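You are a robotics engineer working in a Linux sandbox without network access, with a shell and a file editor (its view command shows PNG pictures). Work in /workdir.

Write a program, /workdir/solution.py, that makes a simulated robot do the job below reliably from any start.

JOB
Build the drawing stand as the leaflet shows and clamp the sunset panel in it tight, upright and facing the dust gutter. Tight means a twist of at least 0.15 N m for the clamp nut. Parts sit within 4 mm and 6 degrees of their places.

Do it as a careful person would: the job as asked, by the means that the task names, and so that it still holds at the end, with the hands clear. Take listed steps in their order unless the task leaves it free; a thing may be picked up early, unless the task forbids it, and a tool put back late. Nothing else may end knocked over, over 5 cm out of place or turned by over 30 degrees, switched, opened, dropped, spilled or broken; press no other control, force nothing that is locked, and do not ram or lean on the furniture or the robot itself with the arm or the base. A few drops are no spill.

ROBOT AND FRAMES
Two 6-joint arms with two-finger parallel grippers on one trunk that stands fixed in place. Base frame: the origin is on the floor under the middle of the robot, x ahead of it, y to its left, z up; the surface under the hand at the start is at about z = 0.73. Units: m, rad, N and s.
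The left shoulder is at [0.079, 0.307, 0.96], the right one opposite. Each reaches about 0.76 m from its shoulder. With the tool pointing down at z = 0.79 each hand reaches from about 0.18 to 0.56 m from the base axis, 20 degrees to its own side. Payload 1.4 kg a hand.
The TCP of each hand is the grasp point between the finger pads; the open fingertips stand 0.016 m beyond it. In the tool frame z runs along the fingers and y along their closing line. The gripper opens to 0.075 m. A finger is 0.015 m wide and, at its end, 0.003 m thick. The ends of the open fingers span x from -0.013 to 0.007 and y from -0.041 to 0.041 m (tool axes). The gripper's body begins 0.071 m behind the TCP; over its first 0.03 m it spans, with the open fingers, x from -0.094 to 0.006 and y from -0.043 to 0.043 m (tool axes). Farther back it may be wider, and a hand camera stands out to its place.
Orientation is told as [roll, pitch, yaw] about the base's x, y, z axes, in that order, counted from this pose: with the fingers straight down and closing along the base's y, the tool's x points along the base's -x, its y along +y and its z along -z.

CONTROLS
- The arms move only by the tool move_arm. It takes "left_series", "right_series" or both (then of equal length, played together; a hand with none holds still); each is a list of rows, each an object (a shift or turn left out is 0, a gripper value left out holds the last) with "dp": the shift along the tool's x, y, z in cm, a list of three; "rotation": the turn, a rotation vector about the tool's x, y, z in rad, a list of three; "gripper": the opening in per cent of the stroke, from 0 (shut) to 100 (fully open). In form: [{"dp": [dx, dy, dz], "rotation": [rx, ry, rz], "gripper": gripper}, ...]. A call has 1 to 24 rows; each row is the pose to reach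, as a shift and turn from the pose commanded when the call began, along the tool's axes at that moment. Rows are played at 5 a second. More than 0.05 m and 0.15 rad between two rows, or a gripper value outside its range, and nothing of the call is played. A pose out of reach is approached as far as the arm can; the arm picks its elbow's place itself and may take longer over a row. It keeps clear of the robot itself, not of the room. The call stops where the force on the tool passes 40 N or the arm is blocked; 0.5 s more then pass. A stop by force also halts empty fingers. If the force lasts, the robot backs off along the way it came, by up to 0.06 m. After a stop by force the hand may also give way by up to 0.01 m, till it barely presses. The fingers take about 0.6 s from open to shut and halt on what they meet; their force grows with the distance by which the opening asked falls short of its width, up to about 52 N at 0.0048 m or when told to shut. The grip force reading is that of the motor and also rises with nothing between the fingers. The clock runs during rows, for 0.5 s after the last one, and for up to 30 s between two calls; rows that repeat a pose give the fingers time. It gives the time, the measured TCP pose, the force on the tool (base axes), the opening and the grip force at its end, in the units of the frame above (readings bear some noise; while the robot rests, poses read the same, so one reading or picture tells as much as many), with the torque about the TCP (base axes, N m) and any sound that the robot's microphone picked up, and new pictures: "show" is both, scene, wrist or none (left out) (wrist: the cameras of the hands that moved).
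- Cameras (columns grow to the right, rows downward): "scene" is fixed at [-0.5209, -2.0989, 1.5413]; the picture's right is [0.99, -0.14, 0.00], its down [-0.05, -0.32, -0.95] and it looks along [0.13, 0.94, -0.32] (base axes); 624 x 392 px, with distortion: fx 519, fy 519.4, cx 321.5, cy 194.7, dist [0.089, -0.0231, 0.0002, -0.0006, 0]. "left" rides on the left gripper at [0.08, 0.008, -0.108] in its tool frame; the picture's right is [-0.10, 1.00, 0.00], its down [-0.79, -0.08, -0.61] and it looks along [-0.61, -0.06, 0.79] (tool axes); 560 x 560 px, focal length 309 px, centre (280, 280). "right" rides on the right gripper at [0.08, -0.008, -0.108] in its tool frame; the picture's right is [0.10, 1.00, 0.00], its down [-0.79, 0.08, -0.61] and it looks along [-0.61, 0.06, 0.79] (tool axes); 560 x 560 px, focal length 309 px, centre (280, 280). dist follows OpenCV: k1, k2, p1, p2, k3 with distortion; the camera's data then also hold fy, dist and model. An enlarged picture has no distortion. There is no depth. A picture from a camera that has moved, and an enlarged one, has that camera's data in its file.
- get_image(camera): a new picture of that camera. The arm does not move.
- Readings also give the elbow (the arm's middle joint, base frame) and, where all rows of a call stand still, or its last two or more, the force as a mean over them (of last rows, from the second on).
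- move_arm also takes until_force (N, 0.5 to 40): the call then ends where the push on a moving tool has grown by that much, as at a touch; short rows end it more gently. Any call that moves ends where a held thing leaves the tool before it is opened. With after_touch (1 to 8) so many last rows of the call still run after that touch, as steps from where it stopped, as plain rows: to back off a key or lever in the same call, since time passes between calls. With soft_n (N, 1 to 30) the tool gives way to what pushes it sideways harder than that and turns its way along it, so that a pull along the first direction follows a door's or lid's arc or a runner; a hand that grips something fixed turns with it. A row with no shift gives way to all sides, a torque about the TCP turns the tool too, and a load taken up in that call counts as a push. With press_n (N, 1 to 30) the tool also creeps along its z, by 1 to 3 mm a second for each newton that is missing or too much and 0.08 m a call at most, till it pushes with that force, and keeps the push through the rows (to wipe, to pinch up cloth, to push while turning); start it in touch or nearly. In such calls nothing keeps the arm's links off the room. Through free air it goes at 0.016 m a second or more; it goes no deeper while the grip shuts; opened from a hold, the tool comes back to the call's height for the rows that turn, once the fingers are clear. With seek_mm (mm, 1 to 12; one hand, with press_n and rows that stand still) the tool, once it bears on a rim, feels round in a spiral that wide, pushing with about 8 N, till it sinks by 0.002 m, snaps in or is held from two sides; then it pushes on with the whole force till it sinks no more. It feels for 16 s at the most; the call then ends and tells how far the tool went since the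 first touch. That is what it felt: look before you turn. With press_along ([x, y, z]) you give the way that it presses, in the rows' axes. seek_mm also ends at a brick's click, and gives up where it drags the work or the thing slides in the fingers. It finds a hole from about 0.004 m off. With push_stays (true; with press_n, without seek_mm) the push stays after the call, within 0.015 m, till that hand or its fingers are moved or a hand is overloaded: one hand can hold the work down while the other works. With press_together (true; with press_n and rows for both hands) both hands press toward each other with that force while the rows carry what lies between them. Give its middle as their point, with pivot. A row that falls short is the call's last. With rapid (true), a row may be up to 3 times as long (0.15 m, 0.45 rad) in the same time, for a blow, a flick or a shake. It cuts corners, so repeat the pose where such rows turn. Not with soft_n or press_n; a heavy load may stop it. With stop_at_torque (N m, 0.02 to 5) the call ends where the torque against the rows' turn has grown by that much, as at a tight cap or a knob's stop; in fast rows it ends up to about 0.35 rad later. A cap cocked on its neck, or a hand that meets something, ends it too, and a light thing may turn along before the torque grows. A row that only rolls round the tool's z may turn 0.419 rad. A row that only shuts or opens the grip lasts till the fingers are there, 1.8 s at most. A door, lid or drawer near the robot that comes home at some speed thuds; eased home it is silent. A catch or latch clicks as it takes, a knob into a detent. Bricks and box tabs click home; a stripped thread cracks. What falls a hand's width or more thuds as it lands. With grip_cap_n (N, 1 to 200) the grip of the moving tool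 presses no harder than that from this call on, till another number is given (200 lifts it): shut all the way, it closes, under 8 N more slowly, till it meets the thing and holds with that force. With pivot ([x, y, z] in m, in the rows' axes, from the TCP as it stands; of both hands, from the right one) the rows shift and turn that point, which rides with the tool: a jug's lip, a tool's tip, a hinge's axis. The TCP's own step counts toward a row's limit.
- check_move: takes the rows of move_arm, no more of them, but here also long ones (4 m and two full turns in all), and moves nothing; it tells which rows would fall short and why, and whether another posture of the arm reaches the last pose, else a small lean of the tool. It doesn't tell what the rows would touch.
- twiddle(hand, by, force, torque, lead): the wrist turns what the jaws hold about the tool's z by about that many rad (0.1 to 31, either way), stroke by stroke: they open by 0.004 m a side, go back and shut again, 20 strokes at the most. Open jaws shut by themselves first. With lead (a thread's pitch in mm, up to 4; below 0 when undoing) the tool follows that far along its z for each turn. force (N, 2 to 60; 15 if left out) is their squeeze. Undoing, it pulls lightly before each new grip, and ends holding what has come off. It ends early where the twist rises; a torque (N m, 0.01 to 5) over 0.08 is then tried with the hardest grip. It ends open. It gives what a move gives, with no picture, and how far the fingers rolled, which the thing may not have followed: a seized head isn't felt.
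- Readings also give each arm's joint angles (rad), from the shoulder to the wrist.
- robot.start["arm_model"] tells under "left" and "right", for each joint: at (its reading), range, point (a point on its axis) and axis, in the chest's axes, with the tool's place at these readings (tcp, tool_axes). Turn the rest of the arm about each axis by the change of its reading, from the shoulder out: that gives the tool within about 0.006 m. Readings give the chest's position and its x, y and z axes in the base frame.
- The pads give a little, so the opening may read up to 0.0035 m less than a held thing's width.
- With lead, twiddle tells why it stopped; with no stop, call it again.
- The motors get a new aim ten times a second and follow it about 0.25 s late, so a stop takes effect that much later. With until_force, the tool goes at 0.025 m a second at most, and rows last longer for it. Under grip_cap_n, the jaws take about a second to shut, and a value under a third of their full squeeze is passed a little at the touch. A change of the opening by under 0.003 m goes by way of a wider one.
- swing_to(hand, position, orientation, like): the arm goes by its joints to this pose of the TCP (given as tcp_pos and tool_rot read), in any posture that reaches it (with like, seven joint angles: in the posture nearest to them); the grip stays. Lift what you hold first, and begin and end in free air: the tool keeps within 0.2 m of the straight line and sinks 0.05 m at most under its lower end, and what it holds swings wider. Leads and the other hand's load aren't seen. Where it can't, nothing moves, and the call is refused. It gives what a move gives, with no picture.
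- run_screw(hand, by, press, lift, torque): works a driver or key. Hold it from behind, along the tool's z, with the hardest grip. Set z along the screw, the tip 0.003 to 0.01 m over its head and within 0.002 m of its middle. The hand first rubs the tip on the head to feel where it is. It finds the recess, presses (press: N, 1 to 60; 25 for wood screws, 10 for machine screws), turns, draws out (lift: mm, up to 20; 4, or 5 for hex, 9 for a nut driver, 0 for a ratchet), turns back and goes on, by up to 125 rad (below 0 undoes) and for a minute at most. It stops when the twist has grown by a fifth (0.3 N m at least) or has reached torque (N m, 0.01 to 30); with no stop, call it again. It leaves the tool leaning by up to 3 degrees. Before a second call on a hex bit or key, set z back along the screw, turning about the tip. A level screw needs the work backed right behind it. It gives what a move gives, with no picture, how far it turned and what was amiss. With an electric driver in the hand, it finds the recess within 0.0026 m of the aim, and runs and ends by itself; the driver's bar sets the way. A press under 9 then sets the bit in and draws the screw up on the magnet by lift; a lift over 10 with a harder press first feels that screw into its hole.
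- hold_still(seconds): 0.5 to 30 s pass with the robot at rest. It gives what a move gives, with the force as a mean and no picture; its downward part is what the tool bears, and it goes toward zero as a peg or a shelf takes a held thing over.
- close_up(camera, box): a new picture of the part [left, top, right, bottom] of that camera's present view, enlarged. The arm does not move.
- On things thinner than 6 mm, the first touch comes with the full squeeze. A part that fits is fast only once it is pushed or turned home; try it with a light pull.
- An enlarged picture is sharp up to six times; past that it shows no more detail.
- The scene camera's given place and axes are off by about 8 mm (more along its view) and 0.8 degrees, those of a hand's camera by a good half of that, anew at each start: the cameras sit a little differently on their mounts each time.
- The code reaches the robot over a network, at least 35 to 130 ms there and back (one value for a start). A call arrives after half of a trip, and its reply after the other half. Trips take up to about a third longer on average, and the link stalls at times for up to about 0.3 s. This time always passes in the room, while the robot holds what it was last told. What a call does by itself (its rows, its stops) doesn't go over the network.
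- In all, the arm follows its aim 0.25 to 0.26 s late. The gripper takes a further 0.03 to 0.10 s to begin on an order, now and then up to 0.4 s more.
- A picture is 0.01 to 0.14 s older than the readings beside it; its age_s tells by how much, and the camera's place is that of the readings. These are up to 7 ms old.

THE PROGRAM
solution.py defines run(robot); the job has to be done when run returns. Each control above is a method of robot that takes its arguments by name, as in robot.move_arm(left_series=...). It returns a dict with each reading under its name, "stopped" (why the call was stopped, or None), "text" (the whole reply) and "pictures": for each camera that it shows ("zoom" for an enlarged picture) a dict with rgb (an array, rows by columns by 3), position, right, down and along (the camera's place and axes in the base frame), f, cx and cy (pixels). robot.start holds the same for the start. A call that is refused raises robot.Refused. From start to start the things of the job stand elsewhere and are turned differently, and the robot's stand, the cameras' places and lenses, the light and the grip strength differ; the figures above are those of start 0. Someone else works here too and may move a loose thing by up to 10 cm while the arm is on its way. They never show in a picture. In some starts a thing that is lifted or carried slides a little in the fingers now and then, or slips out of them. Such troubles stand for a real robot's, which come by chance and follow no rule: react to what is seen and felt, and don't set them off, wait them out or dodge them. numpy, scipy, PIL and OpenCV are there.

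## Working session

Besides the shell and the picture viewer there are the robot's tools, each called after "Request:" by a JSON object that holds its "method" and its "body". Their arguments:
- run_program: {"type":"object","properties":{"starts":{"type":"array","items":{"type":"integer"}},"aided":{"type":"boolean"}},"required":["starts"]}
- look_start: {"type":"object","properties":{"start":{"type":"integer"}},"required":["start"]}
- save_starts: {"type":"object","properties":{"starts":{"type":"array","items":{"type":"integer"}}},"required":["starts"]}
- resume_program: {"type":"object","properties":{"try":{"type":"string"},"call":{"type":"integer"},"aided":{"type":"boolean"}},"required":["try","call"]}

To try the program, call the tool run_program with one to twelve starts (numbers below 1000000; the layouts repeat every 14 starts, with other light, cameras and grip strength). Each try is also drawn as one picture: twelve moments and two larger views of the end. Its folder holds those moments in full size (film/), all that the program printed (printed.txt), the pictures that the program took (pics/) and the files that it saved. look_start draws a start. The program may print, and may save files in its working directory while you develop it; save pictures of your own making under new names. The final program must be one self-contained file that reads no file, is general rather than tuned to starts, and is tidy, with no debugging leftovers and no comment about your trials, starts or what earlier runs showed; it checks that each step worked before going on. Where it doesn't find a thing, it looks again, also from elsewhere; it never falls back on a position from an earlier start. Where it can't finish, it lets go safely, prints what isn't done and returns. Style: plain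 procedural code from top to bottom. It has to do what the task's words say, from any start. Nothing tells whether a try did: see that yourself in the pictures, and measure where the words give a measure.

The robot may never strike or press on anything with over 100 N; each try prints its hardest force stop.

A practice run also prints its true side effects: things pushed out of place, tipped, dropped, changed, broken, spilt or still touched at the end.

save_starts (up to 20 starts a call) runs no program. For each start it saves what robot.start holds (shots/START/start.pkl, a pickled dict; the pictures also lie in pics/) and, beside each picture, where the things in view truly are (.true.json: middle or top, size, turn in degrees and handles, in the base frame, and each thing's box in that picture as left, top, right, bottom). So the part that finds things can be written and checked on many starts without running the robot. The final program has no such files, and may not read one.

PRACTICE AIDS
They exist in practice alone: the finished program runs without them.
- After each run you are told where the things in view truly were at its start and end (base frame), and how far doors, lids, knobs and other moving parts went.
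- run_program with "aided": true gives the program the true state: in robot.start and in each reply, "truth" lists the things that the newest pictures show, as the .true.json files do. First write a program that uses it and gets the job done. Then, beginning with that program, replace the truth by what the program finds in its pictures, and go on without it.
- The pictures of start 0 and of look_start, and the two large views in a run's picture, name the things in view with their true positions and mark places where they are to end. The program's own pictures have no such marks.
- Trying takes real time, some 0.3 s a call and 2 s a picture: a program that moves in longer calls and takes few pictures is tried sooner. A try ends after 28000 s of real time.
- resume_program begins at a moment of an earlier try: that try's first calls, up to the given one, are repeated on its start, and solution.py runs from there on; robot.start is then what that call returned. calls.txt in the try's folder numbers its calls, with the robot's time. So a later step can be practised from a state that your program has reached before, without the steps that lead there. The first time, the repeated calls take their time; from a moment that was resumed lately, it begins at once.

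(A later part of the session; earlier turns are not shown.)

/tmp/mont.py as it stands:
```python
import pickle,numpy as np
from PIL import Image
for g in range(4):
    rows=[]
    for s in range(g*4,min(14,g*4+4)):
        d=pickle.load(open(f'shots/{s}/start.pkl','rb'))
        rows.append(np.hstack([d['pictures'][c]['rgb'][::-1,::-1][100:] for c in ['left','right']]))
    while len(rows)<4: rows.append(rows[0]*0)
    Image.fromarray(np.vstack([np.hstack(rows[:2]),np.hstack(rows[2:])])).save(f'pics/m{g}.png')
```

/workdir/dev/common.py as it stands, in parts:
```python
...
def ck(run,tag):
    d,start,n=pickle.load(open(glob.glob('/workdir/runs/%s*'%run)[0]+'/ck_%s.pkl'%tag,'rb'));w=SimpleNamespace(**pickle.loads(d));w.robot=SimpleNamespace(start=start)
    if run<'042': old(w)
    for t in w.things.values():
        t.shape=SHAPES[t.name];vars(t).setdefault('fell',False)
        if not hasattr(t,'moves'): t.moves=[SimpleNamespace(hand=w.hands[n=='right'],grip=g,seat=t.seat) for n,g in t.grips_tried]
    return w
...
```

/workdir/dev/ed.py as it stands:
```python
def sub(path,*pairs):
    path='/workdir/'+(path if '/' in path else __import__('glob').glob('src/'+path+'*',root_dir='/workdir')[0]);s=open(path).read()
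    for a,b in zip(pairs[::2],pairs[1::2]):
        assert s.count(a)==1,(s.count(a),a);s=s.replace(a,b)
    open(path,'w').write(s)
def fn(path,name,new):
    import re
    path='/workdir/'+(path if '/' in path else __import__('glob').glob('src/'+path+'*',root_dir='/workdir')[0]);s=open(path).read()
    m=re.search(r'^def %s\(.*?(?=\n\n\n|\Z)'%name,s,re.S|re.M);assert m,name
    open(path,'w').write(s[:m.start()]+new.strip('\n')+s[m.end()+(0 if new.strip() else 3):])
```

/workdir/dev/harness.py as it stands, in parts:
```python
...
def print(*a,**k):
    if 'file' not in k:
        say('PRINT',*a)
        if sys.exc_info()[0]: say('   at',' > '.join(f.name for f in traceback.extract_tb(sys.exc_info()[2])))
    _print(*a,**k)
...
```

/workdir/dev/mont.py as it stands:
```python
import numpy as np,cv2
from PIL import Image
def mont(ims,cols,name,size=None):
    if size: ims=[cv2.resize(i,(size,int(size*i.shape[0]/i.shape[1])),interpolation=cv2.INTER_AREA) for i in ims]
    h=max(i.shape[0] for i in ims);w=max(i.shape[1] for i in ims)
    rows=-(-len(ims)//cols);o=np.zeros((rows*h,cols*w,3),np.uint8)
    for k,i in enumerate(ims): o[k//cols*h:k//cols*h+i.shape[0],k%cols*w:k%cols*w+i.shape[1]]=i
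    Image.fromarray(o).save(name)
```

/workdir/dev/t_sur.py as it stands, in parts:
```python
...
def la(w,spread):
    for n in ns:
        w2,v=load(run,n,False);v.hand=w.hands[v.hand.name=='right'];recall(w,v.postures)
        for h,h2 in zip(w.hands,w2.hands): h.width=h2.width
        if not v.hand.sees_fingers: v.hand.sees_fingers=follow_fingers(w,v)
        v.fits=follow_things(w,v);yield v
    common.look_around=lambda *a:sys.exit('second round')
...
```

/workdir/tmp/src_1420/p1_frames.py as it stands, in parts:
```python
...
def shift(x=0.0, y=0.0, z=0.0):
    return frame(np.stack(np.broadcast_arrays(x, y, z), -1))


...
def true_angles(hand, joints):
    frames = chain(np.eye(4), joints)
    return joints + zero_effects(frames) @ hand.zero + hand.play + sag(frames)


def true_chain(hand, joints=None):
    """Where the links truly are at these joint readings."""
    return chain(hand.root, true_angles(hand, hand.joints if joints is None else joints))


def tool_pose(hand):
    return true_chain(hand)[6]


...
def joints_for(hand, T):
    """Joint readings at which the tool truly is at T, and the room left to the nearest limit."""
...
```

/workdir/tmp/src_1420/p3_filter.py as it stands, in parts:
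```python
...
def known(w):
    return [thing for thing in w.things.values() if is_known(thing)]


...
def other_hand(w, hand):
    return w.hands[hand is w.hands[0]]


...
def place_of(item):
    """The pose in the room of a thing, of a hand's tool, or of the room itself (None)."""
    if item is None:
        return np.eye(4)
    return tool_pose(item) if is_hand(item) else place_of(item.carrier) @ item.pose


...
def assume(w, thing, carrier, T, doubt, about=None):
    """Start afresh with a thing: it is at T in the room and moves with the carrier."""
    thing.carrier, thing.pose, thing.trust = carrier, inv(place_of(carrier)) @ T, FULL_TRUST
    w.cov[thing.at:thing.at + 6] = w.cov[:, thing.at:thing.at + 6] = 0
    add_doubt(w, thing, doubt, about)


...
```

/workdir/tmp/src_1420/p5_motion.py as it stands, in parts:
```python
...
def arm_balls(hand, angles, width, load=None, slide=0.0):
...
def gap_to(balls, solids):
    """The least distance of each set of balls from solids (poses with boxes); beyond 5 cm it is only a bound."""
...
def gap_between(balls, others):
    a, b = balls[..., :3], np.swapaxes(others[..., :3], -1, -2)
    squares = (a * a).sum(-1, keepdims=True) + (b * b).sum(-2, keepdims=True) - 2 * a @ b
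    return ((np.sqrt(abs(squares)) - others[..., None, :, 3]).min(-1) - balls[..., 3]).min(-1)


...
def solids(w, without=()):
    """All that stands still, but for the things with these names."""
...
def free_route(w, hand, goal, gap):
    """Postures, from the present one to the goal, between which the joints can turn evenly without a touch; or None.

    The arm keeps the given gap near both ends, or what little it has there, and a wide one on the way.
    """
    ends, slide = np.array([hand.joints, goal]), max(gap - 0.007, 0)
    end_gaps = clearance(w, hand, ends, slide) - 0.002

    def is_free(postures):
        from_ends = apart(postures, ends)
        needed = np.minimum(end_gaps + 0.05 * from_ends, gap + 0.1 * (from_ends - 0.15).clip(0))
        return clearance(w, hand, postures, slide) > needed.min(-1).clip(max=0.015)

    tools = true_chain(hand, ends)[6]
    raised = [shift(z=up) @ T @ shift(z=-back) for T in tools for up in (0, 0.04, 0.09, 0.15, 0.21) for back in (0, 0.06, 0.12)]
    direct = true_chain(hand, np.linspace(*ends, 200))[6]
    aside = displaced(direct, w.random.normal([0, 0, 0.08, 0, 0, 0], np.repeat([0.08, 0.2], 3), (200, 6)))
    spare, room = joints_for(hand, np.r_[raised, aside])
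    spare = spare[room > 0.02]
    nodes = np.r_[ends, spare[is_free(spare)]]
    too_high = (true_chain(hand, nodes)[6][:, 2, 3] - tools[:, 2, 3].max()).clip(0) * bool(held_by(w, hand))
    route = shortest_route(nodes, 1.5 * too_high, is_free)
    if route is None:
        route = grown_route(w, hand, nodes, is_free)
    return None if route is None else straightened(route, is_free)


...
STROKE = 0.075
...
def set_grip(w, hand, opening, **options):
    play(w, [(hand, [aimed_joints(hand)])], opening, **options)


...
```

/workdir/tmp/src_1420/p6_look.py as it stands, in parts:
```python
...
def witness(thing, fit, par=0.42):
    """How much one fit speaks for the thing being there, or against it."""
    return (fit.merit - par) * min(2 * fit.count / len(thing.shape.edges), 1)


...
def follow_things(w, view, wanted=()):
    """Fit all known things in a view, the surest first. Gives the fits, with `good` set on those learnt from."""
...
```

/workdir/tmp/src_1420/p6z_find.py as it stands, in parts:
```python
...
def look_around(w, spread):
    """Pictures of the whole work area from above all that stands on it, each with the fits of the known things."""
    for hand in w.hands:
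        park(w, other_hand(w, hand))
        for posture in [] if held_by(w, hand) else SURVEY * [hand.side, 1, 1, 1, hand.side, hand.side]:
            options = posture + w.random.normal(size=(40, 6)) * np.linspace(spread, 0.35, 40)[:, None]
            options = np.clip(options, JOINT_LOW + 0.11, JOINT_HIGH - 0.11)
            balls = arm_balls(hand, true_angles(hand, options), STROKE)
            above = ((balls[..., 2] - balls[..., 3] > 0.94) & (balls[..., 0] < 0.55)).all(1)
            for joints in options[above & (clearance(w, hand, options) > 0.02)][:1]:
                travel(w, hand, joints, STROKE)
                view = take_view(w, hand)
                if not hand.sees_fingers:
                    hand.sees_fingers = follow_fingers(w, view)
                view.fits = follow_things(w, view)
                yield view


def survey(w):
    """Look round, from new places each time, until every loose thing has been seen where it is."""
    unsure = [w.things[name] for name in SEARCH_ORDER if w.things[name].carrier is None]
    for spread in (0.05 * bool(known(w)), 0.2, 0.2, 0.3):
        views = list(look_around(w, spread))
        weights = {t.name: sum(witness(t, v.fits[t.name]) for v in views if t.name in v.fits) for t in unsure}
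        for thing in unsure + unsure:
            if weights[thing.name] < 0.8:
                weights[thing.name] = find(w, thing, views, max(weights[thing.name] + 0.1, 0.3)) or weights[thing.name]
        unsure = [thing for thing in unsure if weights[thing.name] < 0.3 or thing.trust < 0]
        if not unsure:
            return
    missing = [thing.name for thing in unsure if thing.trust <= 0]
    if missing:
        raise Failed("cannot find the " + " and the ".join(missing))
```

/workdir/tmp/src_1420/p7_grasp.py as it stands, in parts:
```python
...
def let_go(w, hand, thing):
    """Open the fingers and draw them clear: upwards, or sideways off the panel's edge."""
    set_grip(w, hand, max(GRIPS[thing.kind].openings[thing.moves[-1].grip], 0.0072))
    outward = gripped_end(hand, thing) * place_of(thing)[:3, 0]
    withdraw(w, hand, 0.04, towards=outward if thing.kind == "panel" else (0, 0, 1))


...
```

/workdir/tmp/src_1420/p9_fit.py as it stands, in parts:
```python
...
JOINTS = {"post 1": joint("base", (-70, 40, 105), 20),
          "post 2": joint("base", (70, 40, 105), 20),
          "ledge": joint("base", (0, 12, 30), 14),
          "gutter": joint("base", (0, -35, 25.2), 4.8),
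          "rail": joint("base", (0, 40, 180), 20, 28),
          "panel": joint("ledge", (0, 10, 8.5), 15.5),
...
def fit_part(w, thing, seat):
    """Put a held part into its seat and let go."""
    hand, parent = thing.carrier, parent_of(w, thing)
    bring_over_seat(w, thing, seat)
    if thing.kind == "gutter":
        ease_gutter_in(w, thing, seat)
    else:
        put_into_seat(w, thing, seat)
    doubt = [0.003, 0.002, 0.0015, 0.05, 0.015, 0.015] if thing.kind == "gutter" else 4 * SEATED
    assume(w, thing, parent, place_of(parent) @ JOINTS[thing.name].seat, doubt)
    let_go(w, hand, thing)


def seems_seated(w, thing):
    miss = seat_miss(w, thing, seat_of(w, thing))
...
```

```bash
cd /workdir; awk '($1>=50 && $1<=55)||($1>=218 && $1<=229)||($1>=305 && $1<=347)' runs/053_start51/dev.txt | cut -c1-190 | sed 's/ M\[.*\] w/ w/' | grep -v -E "^3(2[6-9]|3[0-9]) " ; OMP_NUM_THREADS=1 python dev/ov.py 053_start51 54 55 -c 2 -s 700
```

```text
50  mv l14 p[425.6  38.8 816.7] F[-0.9  0.6  1. ] w74.9 g0   
51  mv l1 p[425.6  38.6 814.8] F[-1.2  1.3 -0.7] w29.5 g0   
52  mv r12 p[278.  -20.9 814.4] F[-1.7 -2.3 -0.3] w74.9 g0   
53  mv r1 p[278.5 -20.3 813.9] F[ 0.6 -0.1  1.1] w30.2 g0   
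54 LOOK l f309 board 100,89/3/69 post2 94,71/1/73 !base 21,12/1/129
55 LOOK r f309 !base 57,20/20/175
55 PRINT Trouble: the base is not where it was
55    at attempt > next_move > next_move > place_base > carry_base > carry_base
218  mv r5 p[ 357.3 -158.9  789.7] F[ 0.3 -0.1  2.4] w25.2 g58   
219  mv r5 p[ 358.  -159.6  784.7] F[0.  0.2 1.6] w25.2 g58   
220  mv r5 p[ 358.2 -159.4  783.6] F[-1.6  0.2  4.9] w25.2 g57   
221 LOOK r f309 !panel 51,52/1/37 base 96,91/0/29 post1 96,66/0/25
222 LOOK l f794 rail 80,81/0/102 post2 71,57/0/57 base 92,86/1/52 board 88,75/1/26 post1 88,81/1/52
222 home [ 0.2 -0.1 -0.9  0.2 -0.1 -0.9  0.2 -0.2 -0.9  0.2 -0.2 -0.9]
223  mv r1 p[ 358.4 -159.5  784. ] F[ 0.1 -0.4 -0.2] w38.2 g0   
224  mv r6 p[ 339.6 -158.2  820.7] F[ 1.1  0.  -2.4] w38.2 g0   
224 CHECKPOINT 224 real 514s
224 STEP ['post 2']
225 LOOK r f309 panel 60,56/1/74 rail 81,85/3/169 base 95,89/1/91 board 62,60/1/29 post1 98,66/3/50 block 85,76/0/28 post2 93,87/1/62 !nut 40,38/1/54
226 LOOK l f791 rail 79,78/0/124 post2 89,86/1/66 base 98,96/1/69 board 96,87/0/26 post1 80,63/5/52
226 released True [ 0. -0. -0.  0. -0. -0.  0. -0. -0.  0. -0. -0.]
226 CHECKPOINT 226 real 517s
226 STEP ['ledge']
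226 TAKE ledge left [ -31.     0.    21.9    0.  -174.5    0. ] skew 0.00 cost 4.0 True
226  route 0.015 False 5.3s
226  route 0.01 False 5.0s
226  route 0.005 False 5.6s
226  route 0.003 False 4.2s
226 PRINT Trouble: the right arm has no free way
226    at attempt > next_move > next_move > add_part > take > take > park > travel
226  route 0.015 False 4.6s
226  route 0.01 False 5.4s
226  route 0.005 [ 814  799  807  857 1044 1066] 1.6s
227  mv r24 p[ 323.  -165.5 1053.5] F[ 0.2  0.2 -1.3] w38.2 g0   
228  mv r13 p[ 277.7 -380.2 1070.9] F[-0.6  0.3 -0.1] w38.2 g0   
229  mv r1 p[ 277.3 -381.  1071. ] F[1.6 0.6 0.4] w74.9 g0   
305  mv l24 p[302.8 -87.5 813. ] F[-3.6  5.6 -0.8] w33.1 g58   
306 LOOK l f309 base 100,66/1/31 ledge 91,64/2/97 board 100,88/1/43 gutter 90,88/12/99
307  mv l9 p[300.1 -89.4 798.2] F[ 1.8 -3.3 -1.4] w33.1 g58   
308  mv r18 p[ 151.7 -150.8 1059.3] F[ 0.4 -1.5 -3. ] w74.9 g0   
309 LOOK l f309 base 100,66/1/30 ledge 88,60/1/93 gutter 90,88/0/99 board 100,85/0/39
310 LOOK r f813 base 85,88/1/145 ledge 93,90/2/77 gutter 90,77/1/97 post1 66,66/1/33
311  mv l8 p[302.7 -90.1 797.2] F[ 1.4 -4.9 -0.1] w33.1 g57   
312 LOOK l f309 ledge 92,78/2/90 base 100,75/0/32 gutter 82,78/3/102 board 100,85/0/39
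313 LOOK r f802 base 88,93/0/149 ledge 93,90/1/74 gutter 86,79/1/97 post1 70,66/0/30
314  mv l8 p[304.  -90.1 798.8] F[-1.1  2.8 -1.6] w33.1 g57   
315  mv l8 p[303.1 -91.  798.6] F[-2.   3.1 -0.8] w33.1 g57   
316  mv l8 p[302.6 -91.5 798.7] F[-1.2  2.9 -0.5] w33.1 g57   
317  mv l8 p[302.5 -90.9 799. ] F[ 0.8 -0.2  0.5] w33.1 g58   
318 LOOK l f309 ledge 93,87/1/90 base 100,75/0/32 gutter 80,76/0/101 board 100,85/0/40
319 LOOK r f802 base 88,93/0/152 ledge 89,85/1/75 gutter 84,77/1/97 post1 73,66/0/30
320  mv l8 p[302.7 -88.8 796.6] F[-0.9  0.6 -0.3] w33.1 g57   
321  mv l8 p[302.6 -89.8 796.5] F[ 0.7 -0.7 -1.3] w33.1 g57   
322  mv l8 p[301.4 -89.8 798.6] F[ 1.7 -0.8  0.1] w33.1 g57   
323  mv l8 p[303.8 -91.9 799.1] F[-3.3  4.2 -0.7] w33.1 g57   
324  mv l8 p[301.4 -88.5 795.3] F[-0.5  1.2 -0.5] w33.1 g57   
325  mv l8 p[303. -91. 799.] F[ 0.1 -1.5 -0.2] w33.1 g57   
340 LOOK l f309 ledge 88,72/2/100 base 88,36/7/53 board 100,92/1/48 gutter 88,85/3/119 post1 90,40/1/33
341 LOOK r f833 base 83,82/0/141 ledge 94,90/1/57 gutter 70,49/2/107
341  route 0.015 [1056 1034  907  867] 0.4s
342  mv r20 p[ 297.5 -301.7  865.3] F[0.1 0.2 0.9] w74.9 g0   
343 LOOK l f309 ledge 88,73/1/100 base 100,80/0/50 gutter 83,80/1/118 board 100,92/0/46 post1 97,60/0/34
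344 LOOK r f1082 ledge 99,97/0/159 base 95,93/2/63 gutter 95,93/5/119 post1 96,66/1/26
345  mv r22 p[ 147.8 -164.  1042.3] F[ 0.7 -0.7  1.7] w74.9 g0   
346 LOOK l f309 ledge 87,75/1/101 base 100,80/0/43 gutter 74,67/12/127 board 100,92/0/46 post1 94,40/0/34 nut 56,50/0/25
347 LOOK r f916 base 98,95/3/98 ledge 91,92/1/56 gutter 83,79/7/110 post1 96,66/0/31
347 released False [ 2.9 -0.   0.5  2.8 -0.   0.1  2.8  0.4  5.9  2.7  0.4  5.4]
347 PRINT Trouble: the gutter did not stay in its seat
347    at attempt > next_move > next_move > check_seat > check_seat
```

View /workdir/tmp/a.png

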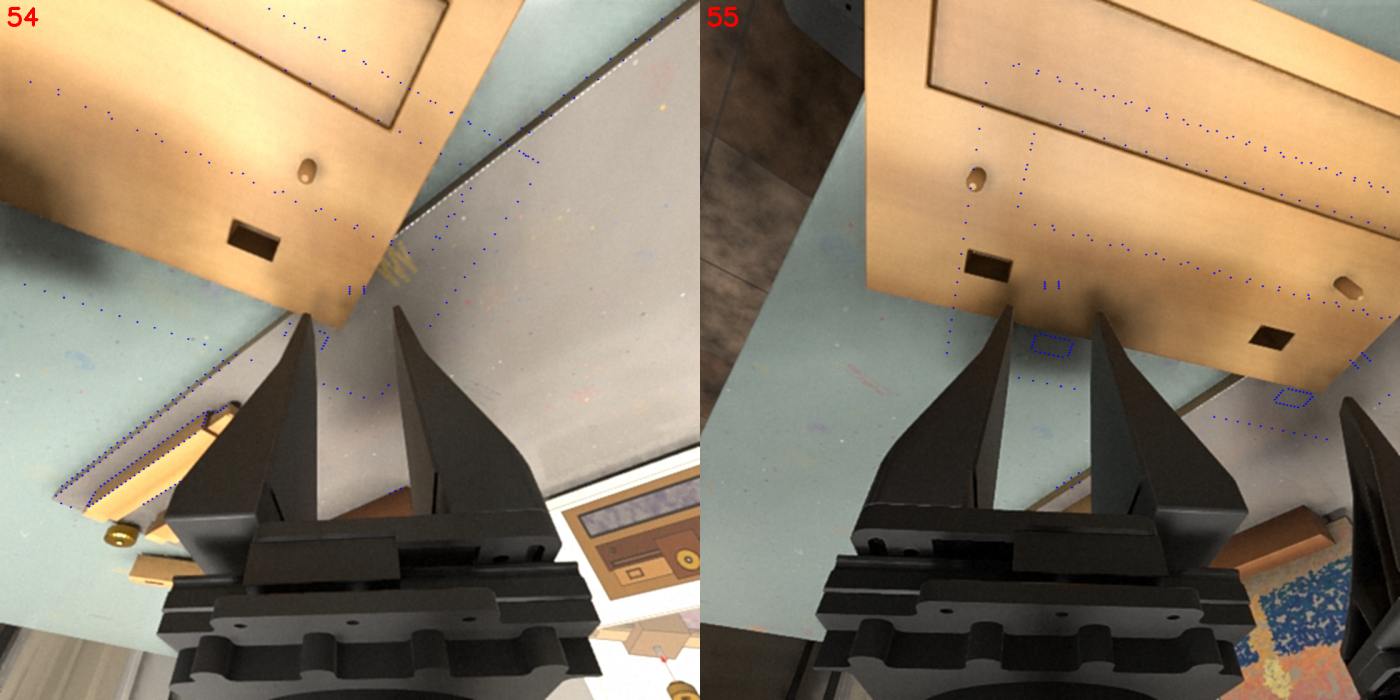

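```bash
cd /workdir; awk '($1>=56 && $1<=119)' runs/053_start51/dev.txt | grep -E "LOOK|FIND|STEP" | grep -oE "^[0-9]+ (FIND.*|STEP.*)|!?base [0-9,/]+" | tr '\n' ';'; grep -n "FULL_TRUST" src/p3*; sed -n 1,115p src/p3_filter.py
```

```text
!base 96,95/25/139;!base 79,84/24/246;!base 72,81/25/47;!base 89,91/25/248;!base 86,91/25/166;!base 62,22/15/191;!base 7,17/1/51;83 STEP ['post 1'];!base 27,19/0/123;base 91,89/23/173;base 93,93/3/182;base 76,78/1/238;base 90,87/1/243;base 86,91/0/254;base 96,93/3/90;base 92,89/1/27;119 STEP ['post 1'];11:FULL_TRUST = 0.5
111:    thing.carrier, thing.pose, thing.trust = carrier, inv(place_of(carrier)) @ T, FULL_TRUST
# ---------------------------------------------------------------- what is known, and how surely
# A hand has 24 states: the place of its root, its joints' zeros, their play, and its camera's mount.
# A thing has 6: its pose, in the frame of what carries it (a hand, another thing, or None for the room).
# The trust in a thing's pose falls below zero when pictures that should show it there do not.

ROOT_DOUBT = [0.002, 0.002, 0.002, 0.005, 0.007, 0.002]
ZERO_DOUBT = [0.012, 0.012, 0.012, 0.055, 0.035, 0.04]
PLAY_DOUBT = np.array([0.0026, 0.0016, 0.0016, 0.003, 0.003, 0.003])
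PLAY_RENEWAL = np.array([1.5, 0.2, 0.1, 0.05, 0.05, 0.05])
MOUNT_DOUBT = [0.005, 0.005, 0.005, 0.006, 0.006, 0.006]
FULL_TRUST = 0.5
ROOT_OFFSET = shift(z=0.005) @ turn(Y, -0.006)


def read_pose(reading, name):
    return frame(reading[name + "_tcp_pos"], Rotation.from_euler("xyz", reading[name + "_tool_rot"]).as_matrix()) @ DOWN


def picture_pose(picture):
    axes = np.c_[picture["right"], picture["down"], picture["along"]]
    return frame(picture["position"], Rotation.from_matrix(axes).as_matrix())


def new_world(robot):
    start, hands, things = robot.start, [], {}
    for name, side in (("left", 1), ("right", -1)):
        shoulder, tool = shift(0.06, 0.3 * side, 0.96), read_pose(start, name)
        mount = inv(tool) @ picture_pose(start["pictures"][name])
        hands.append(SimpleNamespace(
            name=name, side=side, at=24 * len(hands), shoulder=shoulder, root=shoulder @ ROOT_OFFSET,
            zero=np.zeros(6), play=np.zeros(6), given_mount=mount, mount=mount, aim=tool, sees_fingers=False,
            joints=solve_chain(shoulder, tool)[0], width=start[name + "_grip_width"]))
    for name, form in SHAPES.items():
        things[name] = SimpleNamespace(name=name, kind=name.split()[0], shape=form, at=48 + 6 * len(things),
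                                       pose=None, carrier=None, trust=0.0, moves=[], fell=False, sits=False)
    doubt = np.r_[np.tile(np.r_[ROOT_DOUBT, ZERO_DOUBT, PLAY_DOUBT, MOUNT_DOUBT], 2), np.ones(6 * len(things))]
    return SimpleNamespace(robot=robot, reading=start, hands=hands, things=things, cov=np.diag(doubt ** 2),
                           random=np.random.default_rng(0), nut_twist=0.0)


def known(w):
    return [thing for thing in w.things.values() if is_known(thing)]


def is_known(item):
    return item is None or is_hand(item) or (item.pose is not None and is_known(item.carrier))


def other_hand(w, hand):
    return w.hands[hand is w.hands[0]]


def is_hand(carrier):
    return hasattr(carrier, "joints")


def place_of(item):
    """The pose in the room of a thing, of a hand's tool, or of the room itself (None)."""
    if item is None:
        return np.eye(4)
    return tool_pose(item) if is_hand(item) else place_of(item.carrier) @ item.pose


def sensitivity(w, item):
    """How the states move a thing or a tool, as twists in the room's frame."""
    if item is None:
        return np.zeros((6, len(w.cov)))
    if is_hand(item):
        J = sensitivity(w, None)
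        axes = np.array([adjoint(F)[:, 3 + axis] for F, axis in zip(true_chain(item), JOINT_AXES)]).T
        J[:, item.at:item.at + 18] = np.c_[adjoint(item.root), axes @ zero_effects(chain(np.eye(4), item.joints)), axes]
    else:
        J = sensitivity(w, item.carrier)
        J[:, item.at:item.at + 6] = adjoint(place_of(item))
    return J


def as_seen(w, hand, item):
    """The pose of a thing or tool in a hand's camera, and how the states move it there, in its own axes."""
    T, camera = place_of(item), camera_pose(hand)
    J = sensitivity(w, item) - sensitivity(w, hand)
    J[:, hand.at + 18:hand.at + 24] -= adjoint(camera)
    return inv(camera) @ T, adjoint(inv(T)) @ J


def learn(w, fit):
    """Kalman step: a fit with its information has changed the estimate of G times the states, which had this spread."""
    gain = w.cov @ fit.G.T
    step = gain @ np.linalg.solve(fit.spread, fit.change)
    w.cov = w.cov - gain @ np.linalg.solve(np.eye(6) + fit.information @ fit.spread, fit.information) @ gain.T
    w.cov = (w.cov + w.cov.T) / 2
    for hand in w.hands:
        root, zero, play, mount = step[hand.at:hand.at + 24].reshape(4, 6)
        hand.root, hand.mount = hand.root @ twist(root), hand.mount @ twist(mount)
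        hand.zero, hand.play = hand.zero + zero, hand.play + play
    for thing in known(w):
        thing.pose = thing.pose @ twist(step[thing.at:thing.at + 6])


def add_doubt(w, thing, doubt, about=None):
    """The thing may have moved by about this much, in the frame `about` (else the room's axes at its middle)."""
    T = place_of(thing)
    if about is None:
        about = frame(apply(T, thing.shape.bounds.mean(1)[None])[0])
    A = adjoint(inv(T) @ about) * doubt
    w.cov[thing.at:thing.at + 6, thing.at:thing.at + 6] += A @ A.T


def assume(w, thing, carrier, T, doubt, about=None):
    """Start afresh with a thing: it is at T in the room and moves with the carrier."""
    thing.carrier, thing.pose, thing.trust = carrier, inv(place_of(carrier)) @ T, FULL_TRUST
    w.cov[thing.at:thing.at + 6] = w.cov[:, thing.at:thing.at + 6] = 0
    add_doubt(w, thing, doubt, about)
```

```bash
cd /workdir/dev; sed -n 30,50p common.py; cat > t_park.py <<'EOF'
from common import *
w=ck('053_start51','226');L,R=w.hands
home=lambda h:np.array([0.35*h.side,-0.35,0.2,1.25,0,0])
print(tool_pose(L)[:3,3],tool_pose(R)[:3,3],tool_pose(R)[:3,2],R.joints)
def gaps(j):
    b=arm_balls(R,true_angles(R,j),R.width);o=arm_balls(L,true_angles(L,L.joints),L.width)
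    return {n:round(float(gap_to(b,[s]))*1e3) for n,s in zip(['plat','table']+[t.name for t in known(w)],solids(w)) if gap_to(b,[s])<.03},round(float(gap_between(b,o))*1e3)
for up in (0,.02,.04,.08,.12,.16):
    j,room=joints_for(R,shift(z=up)@tool_pose(R));print(up,room,gaps(j))
L.joints=home(L)
for gap in(.015,.01,.005): t=time.time();print(gap,free_route(w,R,home(R),gap) is not None,time.time()-t)
EOF
OMP_NUM_THREADS=1 python t_park.py; grep -c "False" ../runs/05[23]*/dev.txt ../runs/04[79]*/dev.txt;  grep "route 0.005 False" ../runs/05[23]*/dev.txt ../runs/04[79]*/dev.txt
```

```text
def ck(run,tag):
    d,start,n=pickle.load(open(glob.glob('/workdir/runs/%s*'%run)[0]+'/ck_%s.pkl'%tag,'rb'));w=SimpleNamespace(**pickle.loads(d));w.robot=SimpleNamespace(start=start)
    if run<'042': old(w)
    for t in w.things.values():
        t.shape=SHAPES[t.name];vars(t).setdefault('fell',False)
        if not hasattr(t,'moves'): t.moves=[SimpleNamespace(hand=w.hands[n=='right'],grip=g,seat=t.seat) for n,g in t.grips_tried]
    return w
def old(w):
    d=np.mean([TRIM@h.zero-(h.root-h.shoulder@ROOT_OFFSET)[:3,3] for h in w.hands],0)*[1,1,0]
    for h in w.hands: h.root=frame(d-TRIM@h.zero)@h.root
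    for t in w.things.values(): t.moves=[];t.fell=False
    for t in known(w):
        if t.carrier is None: t.pose=frame(d)@t.pose
def world(s):
    w=pickle.load(open('/workdir/tmp/w%d.pkl'%s,'rb'));old(w)
    for t in w.things.values(): t.shape=SHAPES[t.name]
    w.robot=SimpleNamespace(start={'pictures':{k:dict(f=309,cx=280,cy=280,rgb=np.zeros((560,560,3))) for k in('left','right')}})
    return w
def built(w,upto):
    T=w.things;T['base'].pose=building_site(w)
    for n in JOINTS:
[0.26 0.04 0.95] [ 0.34 -0.17  0.81] [ 0.88  0.01 -0.48] [ 0.74  0.19  1.32 -0.92 -0.62  0.37]
0 0.1554408425971303 ({'plat': 10, 'post 2': 7}, 111)
0.02 0.17299640033053842 ({'plat': -2, 'post 2': 7}, 115)
0.04 0.2021646541882265 ({'plat': -9, 'post 2': 7}, 121)
0.08 0.2887126933109525 ({'plat': -9, 'post 2': 7}, 131)
0.12 0.40266677187969036 ({'plat': 9, 'post 2': 12}, 129)
0.16 0.5356336671246446 ({}, 138)
0.015 False 7.59697961807251
0.01 False 6.153722286224365
0.005 False 6.350047826766968
../runs/052_start43/dev.txt:0
../runs/052_start44/dev.txt:0
../runs/052_start46/dev.txt:0
../runs/052_start54/dev.txt:1
../runs/053_start49/dev.txt:0
../runs/053_start51/dev.txt:7
../runs/053_start53/dev.txt:0
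../runs/053_start64/dev.txt:0
../runs/047_start40/dev.txt:0
../runs/047_start41/dev.txt:3
../runs/047_start42/dev.txt:0
../runs/047_start48/dev.txt:0
../runs/049_start45/dev.txt:0
../runs/049_start47/dev.txt:0
../runs/049_start50/dev.txt:0
../runs/049_start52/dev.txt:0
../runs/053_start51/dev.txt:226  route 0.005 False 5.6s
../runs/047_start41/dev.txt:160  route 0.005 False 6.1s
```

```bash
cd /workdir/dev; python - <<'EOF'
from ed import *
sub('p5','''    raised = [shift(z=up) @ T @ shift(z=-back) for T in tools for up in (0, 0.04, 0.09, 0.15, 0.21) for back in (0, 0.06, 0.12)]
''','''    dodges = shift(0, [0, 0, 0, 0, -0.055, 0.055, -0.055, 0.055], [0, -0.06, -0.12, 0.02, 0, 0, 0.035, 0.035])
    raised = np.concatenate([shift(z=up) @ T @ dodges for T in tools for up in (0, 0.04, 0.09, 0.15, 0.21)])
''')
sub('p6z','''        weights = {t.name: sum(witness(t, v.fits[t.name]) for v in views if t.name in v.fits) for t in unsure}
''','''        weights = {t.name: sum(view.weights.get(t.name, 0) for view in views) for t in unsure}
''','''                view.fits = follow_things(w, view)
''','''                fits = follow_things(w, view)
                view.weights = {name: min(witness(w.things[name], fit), fit.good) for name, fit in fits.items()}
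''')
sub('dev/t_sur.py','v.fits=follow_things(w,v);','v.weights={n:min(witness(w.things[n],f),f.good) for n,f in follow_things(w,v).items()};')
EOF
grep -n "def shift" -A4 ../src/p1_frames.py; grep -n "\.fits" ../src/*; cat > t_park.py <<'EOF'
from common import *
home=lambda h:np.array([0.35*h.side,-0.35,0.2,1.25,0,0])
w=ck(*sys.argv[1:3]);R=min(w.hands,key=lambda h:tool_pose(h)[2,3]);print(R.name,tool_pose(R)[:3,3])
for gap in(.015,.01,.005)*2: t=time.time();r=free_route(w,R,home(R),gap);print(gap,r is not None and (true_chain(R,r)[6][:,:3,3]*1e3).astype(int).tolist(),'%.1f'%(time.time()-t))
EOF
export OMP_NUM_THREADS=1; python t_park.py 053_start51 226 > ../tmp/o1 & python t_park.py 047_start41 160; wait; cat ../tmp/o1
```

```text
38:def shift(x=0.0, y=0.0, z=0.0):
39-    return frame(np.stack(np.broadcast_arrays(x, y, z), -1))
40-
41-
42-def turn(axis, angle):
right [ 0.34 -0.17  0.83]
0.015 False 7.3
0.01 False 6.5
0.005 False 5.9
0.015 False 6.4
0.01 False 5.9
0.005 False 5.6
right [ 0.34 -0.17  0.81]
0.015 False 6.5
0.01 False 7.1
0.005 [[341, -167, 814], [336, -179, 821], [342, -224, 813], [359, -261, 817], [279, -378, 1066]] 5.5
0.015 False 5.7
0.01 False 6.3
0.005 [[341, -167, 814], [340, -167, 813], [337, -117, 819], [354, -114, 824], [364, -89, 855], [360, -135, 976], [279, -378, 1066]] 2.7
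```

```bash
cd /workdir/dev; cat > t_park.py <<'EOF'
from common import *
home=lambda h:np.array([0.35*h.side,-0.35,0.2,1.25,0,0])
w=ck(*sys.argv[1:3]);R=min(w.hands,key=lambda h:tool_pose(h)[2,3]);L=other_hand(w,R);print(R.name,tool_pose(R)[:3,3],tool_pose(R)[:3,2])
def gaps(j):
    b=arm_balls(R,true_angles(R,j),R.width);o=arm_balls(L,true_angles(L,L.joints),L.width)
    return {n:round(float(gap_to(b,[s]))*1e3) for n,s in zip(['plat','table']+[t.name for t in known(w)],solids(w)) if gap_to(b,[s])<.03},round(float(gap_between(b,o))*1e3)
for wd in (R.width,.075):
  R.width=wd
  for fw in (0,.02,.035):
    print(wd,fw,[gaps(joints_for(R,shift(z=up)@tool_pose(R)@shift(z=fw))[0])[0] for up in (0,.04,.09,.15)])
for gap in(.015,.01,.005): t=time.time();r=free_route(w,R,home(R),gap);print(gap,r is not None and (true_chain(R,r)[6][:,:3,3]*1e3).astype(int).tolist(),'%.1f'%(time.time()-t))
EOF
export OMP_NUM_THREADS=1; python t_park.py 053_start51 226 > ../tmp/o1 & python t_park.py 047_start41 160; wait; cat ../tmp/o1
```

```text
right [ 0.34 -0.17  0.83] [ 0.9   0.02 -0.44]
0.0382 0 [{'plat': 7, 'post 2': 8}, {'plat': -9, 'post 2': 8}, {'plat': -8, 'post 2': 9}, {}]
0.0382 0.02 [{'plat': 25, 'post 2': 6}, {'plat': 9, 'post 2': 6}, {'plat': 9, 'post 2': 6}, {'post 2': 29}]
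0.0382 0.035 [{'plat': 28, 'base': 28, 'post 2': 5}, {'plat': 23, 'post 2': 5}, {'plat': 23, 'post 2': 6}, {'post 2': 24}]
0.075 0 [{'plat': 7, 'post 2': 25}, {'plat': -9, 'post 2': 25}, {'plat': -8, 'post 2': 25}, {}]
0.075 0.02 [{'plat': 25, 'post 2': 22}, {'plat': 9, 'post 2': 24}, {'plat': 9, 'post 2': 24}, {}]
0.075 0.035 [{'plat': 28, 'base': 28, 'post 2': 7}, {'plat': 23, 'post 2': 21}, {'plat': 23, 'post 2': 24}, {}]
0.015 [[340, -168, 828], [383, -157, 869], [366, -161, 890], [447, -347, 1115], [275, -374, 1066]] 1.6
0.01 [[340, -168, 828], [363, -155, 831], [366, -173, 870], [368, -159, 894], [260, -339, 1158], [275, -374, 1066]] 1.6
0.005 [[340, -168, 828], [394, -181, 922], [309, -384, 1139], [275, -374, 1066]] 1.2
right [ 0.34 -0.17  0.81] [ 0.88  0.01 -0.48]
0.0382 0 [{'plat': 10, 'post 2': 7}, {'plat': -9, 'post 2': 7}, {'plat': -9, 'post 2': 7}, {'post 2': 27}]
0.0382 0.02 [{'plat': 21, 'post 2': 5}, {'plat': 9, 'post 2': 5}, {'plat': 8, 'post 2': 5}, {'post 2': 16}]
0.0382 0.035 [{'plat': 25, 'base': 23, 'post 2': 0}, {'plat': 23, 'post 2': 5}, {'plat': 21, 'post 2': 5}, {'post 2': 13}]
0.075 0 [{'plat': 10, 'post 2': 24}, {'plat': -9, 'post 2': 24}, {'plat': -9, 'post 2': 24}, {}]
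0.075 0.02 [{'plat': 21, 'post 2': 13}, {'plat': 9, 'post 2': 23}, {'plat': 8, 'post 2': 24}, {}]
0.075 0.035 [{'plat': 25, 'base': 23, 'post 2': 0}, {'plat': 23, 'post 2': 8}, {'plat': 21, 'post 2': 23}, {'post 2': 29}]
0.015 [[341, -167, 814], [366, -164, 856], [332, -227, 1027], [279, -378, 1066]] 5.8
0.01 [[341, -167, 814], [389, -170, 878], [282, -219, 1068], [279, -378, 1066]] 1.7
0.005 [[341, -167, 814], [358, -167, 845], [371, -170, 944], [279, -378, 1066]] 0.3
```

```bash
cd /workdir/dev; python - <<'EOF'
from ed import *
sub('p5','''    dodges = shift(0, [0, 0, 0, 0, -0.055, 0.055, -0.055, 0.055], [0, -0.06, -0.12, 0.02, 0, 0, 0.035, 0.035])
    raised = np.concatenate([shift(z=up) @ T @ dodges for T in tools for up in (0, 0.04, 0.09, 0.15, 0.21)])
''','''    raised = [shift(z=up) @ T @ shift(z=on) for T in tools for up in (0, 0.04, 0.09, 0.15, 0.21) for on in (0.025, 0, -0.06, -0.12)]
''')
sub('p9','''    assume(w, thing, parent, place_of(parent) @ JOINTS[thing.name].seat, doubt)
    let_go(w, hand, thing)
''','''    assume(w, thing, parent, place_of(parent) @ JOINTS[thing.name].seat, doubt)
    let_go(w, hand, thing)
    if thing.kind == "post":
        set_grip(w, hand, STROKE)
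''')
EOF
export OMP_NUM_THREADS=1; python t_park.py 053_start51 226 | tail -3 > ../tmp/o1 & python t_park.py 047_start41 160 | tail -3; wait; cat ../tmp/o1; python t_sur.py 053_start51 56 83; cd ..;  awk '($1>=326 && $1<=339)' runs/053_start51/dev.txt | cut -c1-190 | sed 's/ M\[.*\] w/ w/';  awk '($1>=355 && $1<=380)' runs/053_start64/dev.txt | cut -c1-190 | sed 's/ M\[.*\] w/ w/'
```

```text
0.015 [[340, -168, 828], [384, -169, 869], [381, -176, 881], [395, -174, 901], [430, -302, 1048], [275, -374, 1066]] 1.8
0.01 [[340, -168, 828], [368, -179, 837], [373, -172, 914], [350, -312, 1112], [275, -374, 1066]] 1.3
0.005 [[340, -168, 828], [375, -185, 966], [275, -374, 1066]] 0.2
0.015 [[341, -167, 814], [359, -174, 834], [377, -164, 876], [316, -235, 1043], [279, -378, 1066]] 2.6
0.01 [[341, -167, 814], [362, -167, 842], [362, -167, 952], [279, -378, 1066]] 0.7
0.005 [[341, -167, 814], [377, -168, 925], [327, -302, 1101], [279, -378, 1066]] 0.6
FIND base least 0.30 1.73 (array([304.05,  20.92, 736.1 ]), array([-0.91, -0.42, -0.03]), array([-0.03,  0.  ,  1.  ])) 6s
326  mv l8 p[302.5 -91.1 799.4] F[-1.7  4.  -0.9] w33.1 g57   
327  mv l8 p[302.  -90.5 798.3] F[-1.4  2.3 -0.3] w33.1 g57   
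328 LOOK l f309 ledge 92,62/1/90 base 96,50/0/32 gutter 81,77/1/101 board 97,75/0/41
329 LOOK r f802 base 88,92/0/151 ledge 91,89/1/73 gutter 92,81/1/97 post1 62,62/0/29
330  mv l4 p[304.2 -89.6 794.6] F[ 1.8 -6.4  3.1] w33.1 g57   
331  mv l1 p[302.3 -88.3 792.1] F[ 1.9 -3.5 -0.7] w38.2 g0   
332  mv l16 p[301.5 -89.7 792.8] F[-2.1  3.1 -0.8] w38.2 g0   
333  mv l1 p[301.4 -89.7 792.6] F[ 2.5 -4.2  2.5] w33.1 g58   
334  mv l12 p[301.7 -85.6 792.3] F[ 1.3 -6.5  5. ] w33.1 g58   
335  mv l7 p[301.5 -86.  792.8] F[ 0.4 -1.3  0.4] w33.1 g58   
336  mv l1 p[300.7 -84.5 790.7] F[ 0.9 -3.  -0.8] w38.2 g0   
337  mv l15 p[301.4 -82.1 792.1] F[ 0.7 -1.1  0.6] w38.2 g0   
338  mv l1 p[301.1 -82.1 791.9] F[-0.5 -1.3  0.1] w41.0 g0   
339  mv l6 p[301.2 -80.2 828.8] F[ 0.6  0.  -1.9] w41.0 g0   
339 CHECKPOINT 339 real 824s
339 STEP ['gutter']
355  mv l24 p[333.4 -11.  868.2] F[ 0.1 -0.9 -2.3] w5.4 g60   
356  mv l24 p[332.5 -10.9 865.6] F[ 1.4  0.2 -1.2] w5.4 g60   
357  mv l24 p[341.1  -3.  860.8] F[ 1.  -0.6  1. ] w5.4 g60   
357 lowered [-2.3  1.1 11.4 -2.2  1.1 11.5]
358  mv l7 p[341.9  -3.8 861.8] F[-1.1  0.8 -1.1] w5.4 g60   
359  mv l5 p[342.1  -3.9 857.9] F[ 0.3 -1.4  0.3] w5.4 g60   
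360  mv l5 p[342.4  -3.7 854.6] F[-0.4 -0.3  1. ] w5.4 g60   
361  mv l5 p[342.1  -3.8 851.6] F[-0.9 -0.1  0.6] w5.4 g60   
362  mv l5 p[342.4  -3.6 849.5] F[-1.  -0.2 -1. ] w5.4 g60   
363  mv l7 p[341.9  -4.5 850.3] F[-0.7 -0.3 -1.8] w5.4 g60   
364  mv l5 p[342.4  -7.8 849.6] F[ 0.3 -0.8  0.3] w5.4 g60   
365  mv l7 p[342.3  -8.  850.4] F[ 0.5  0.  -0.3] w5.4 g60   
366  mv l5 p[342.2 -11.4 850. ] F[-0.4  0.5  3.2] w5.4 g60   
367 LOOK l f309 base 100,92/1/28 gutter 95,90/0/62 post1 86,66/2/43 panel 89,66/0/38 ledge 95,90/2/40 board 100,95/1/51
368 LOOK r f511 ledge 98,96/2/108 base 100,92/3/29 panel 93,89/2/145 rail 96,91/1/80 gutter 100,66/4/58
368 home [-0.8 -0.   2.9 -0.8 -0.   2.9 -0.8  0.3  2.1 -0.8  0.3  2.2]
369  mv l7 p[341.2 -12.3 851.5] F[ 1.  -0.3 -3.1] w5.4 g60   
370  mv l5 p[342.1 -13.1 849.4] F[-1.4  3.3  5.1] w5.4 g60   
371 LOOK l f309 base 96,89/1/32 gutter 96,94/1/59 post1 73,66/1/34 panel 94,66/0/38 ledge 87,81/1/41 board 100,95/1/50
372 LOOK r f508 ledge 98,93/0/96 panel 89,88/1/145 base 100,93/0/29 rail 93,90/0/74 gutter 100,66/2/59
372 home [ 0.8  0.1  2.6  0.8  0.1  2.7  0.8 -0.4  3.2  0.8 -0.4  3.3]
373  mv l7 p[341.7 -13.3 850.4] F[-1.   0.2 -2.8] w5.4 g60   
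374  mv l5 p[343.  -14.1 849.2] F[0.  1.5 3.8] w5.4 g60   
375 LOOK l f309 base 100,94/1/29 gutter 98,95/1/59 post1 95,87/2/41 panel 94,66/0/37 ledge 85,80/3/42 board 100,95/0/50
376 LOOK r f506 ledge 98,93/2/96 panel 97,94/0/142 base 100,93/0/28 rail 92,86/1/79 gutter 100,66/0/59
376 home [ 2.  -0.1  2.7  2.  -0.1  2.7  2.   0.1  2.2  2.   0.1  2.2]
377  mv l1 p[342.  -14.4 848.3] F[-1.   0.2  2. ] w7.0 g0   
378  mv l6 p[345.1  23.3 857.2] F[ 1.5 -1.8 -1.5] w7.0 g0   
378 CHECKPOINT 378 real 935s
378 STEP ['panel']
379 LOOK l f309 base 100,95/1/41 gutter 98,95/1/61 panel 96,66/0/58 ledge 88,83/1/45 post1 88,66/1/34 board 100,95/0/52
380 LOOK r f514 ledge 100,97/0/97 panel 96,94/8/160 base 100,92/0/28 rail 90,87/0/80 gutter 100,66/1/59
380 released True [ 0. -0.  0.  0. -0.  0.  0. -0.  0.  0. -0.  0.]
380 CHECKPOINT 380 real 938s
380 STEP ['clamp']
380 TAKE clamp left [  -0.    -3.4   21.9  478.4 -478.4 1517.3] skew 0.00 cost 2.1 [495. -45. 739.]
```

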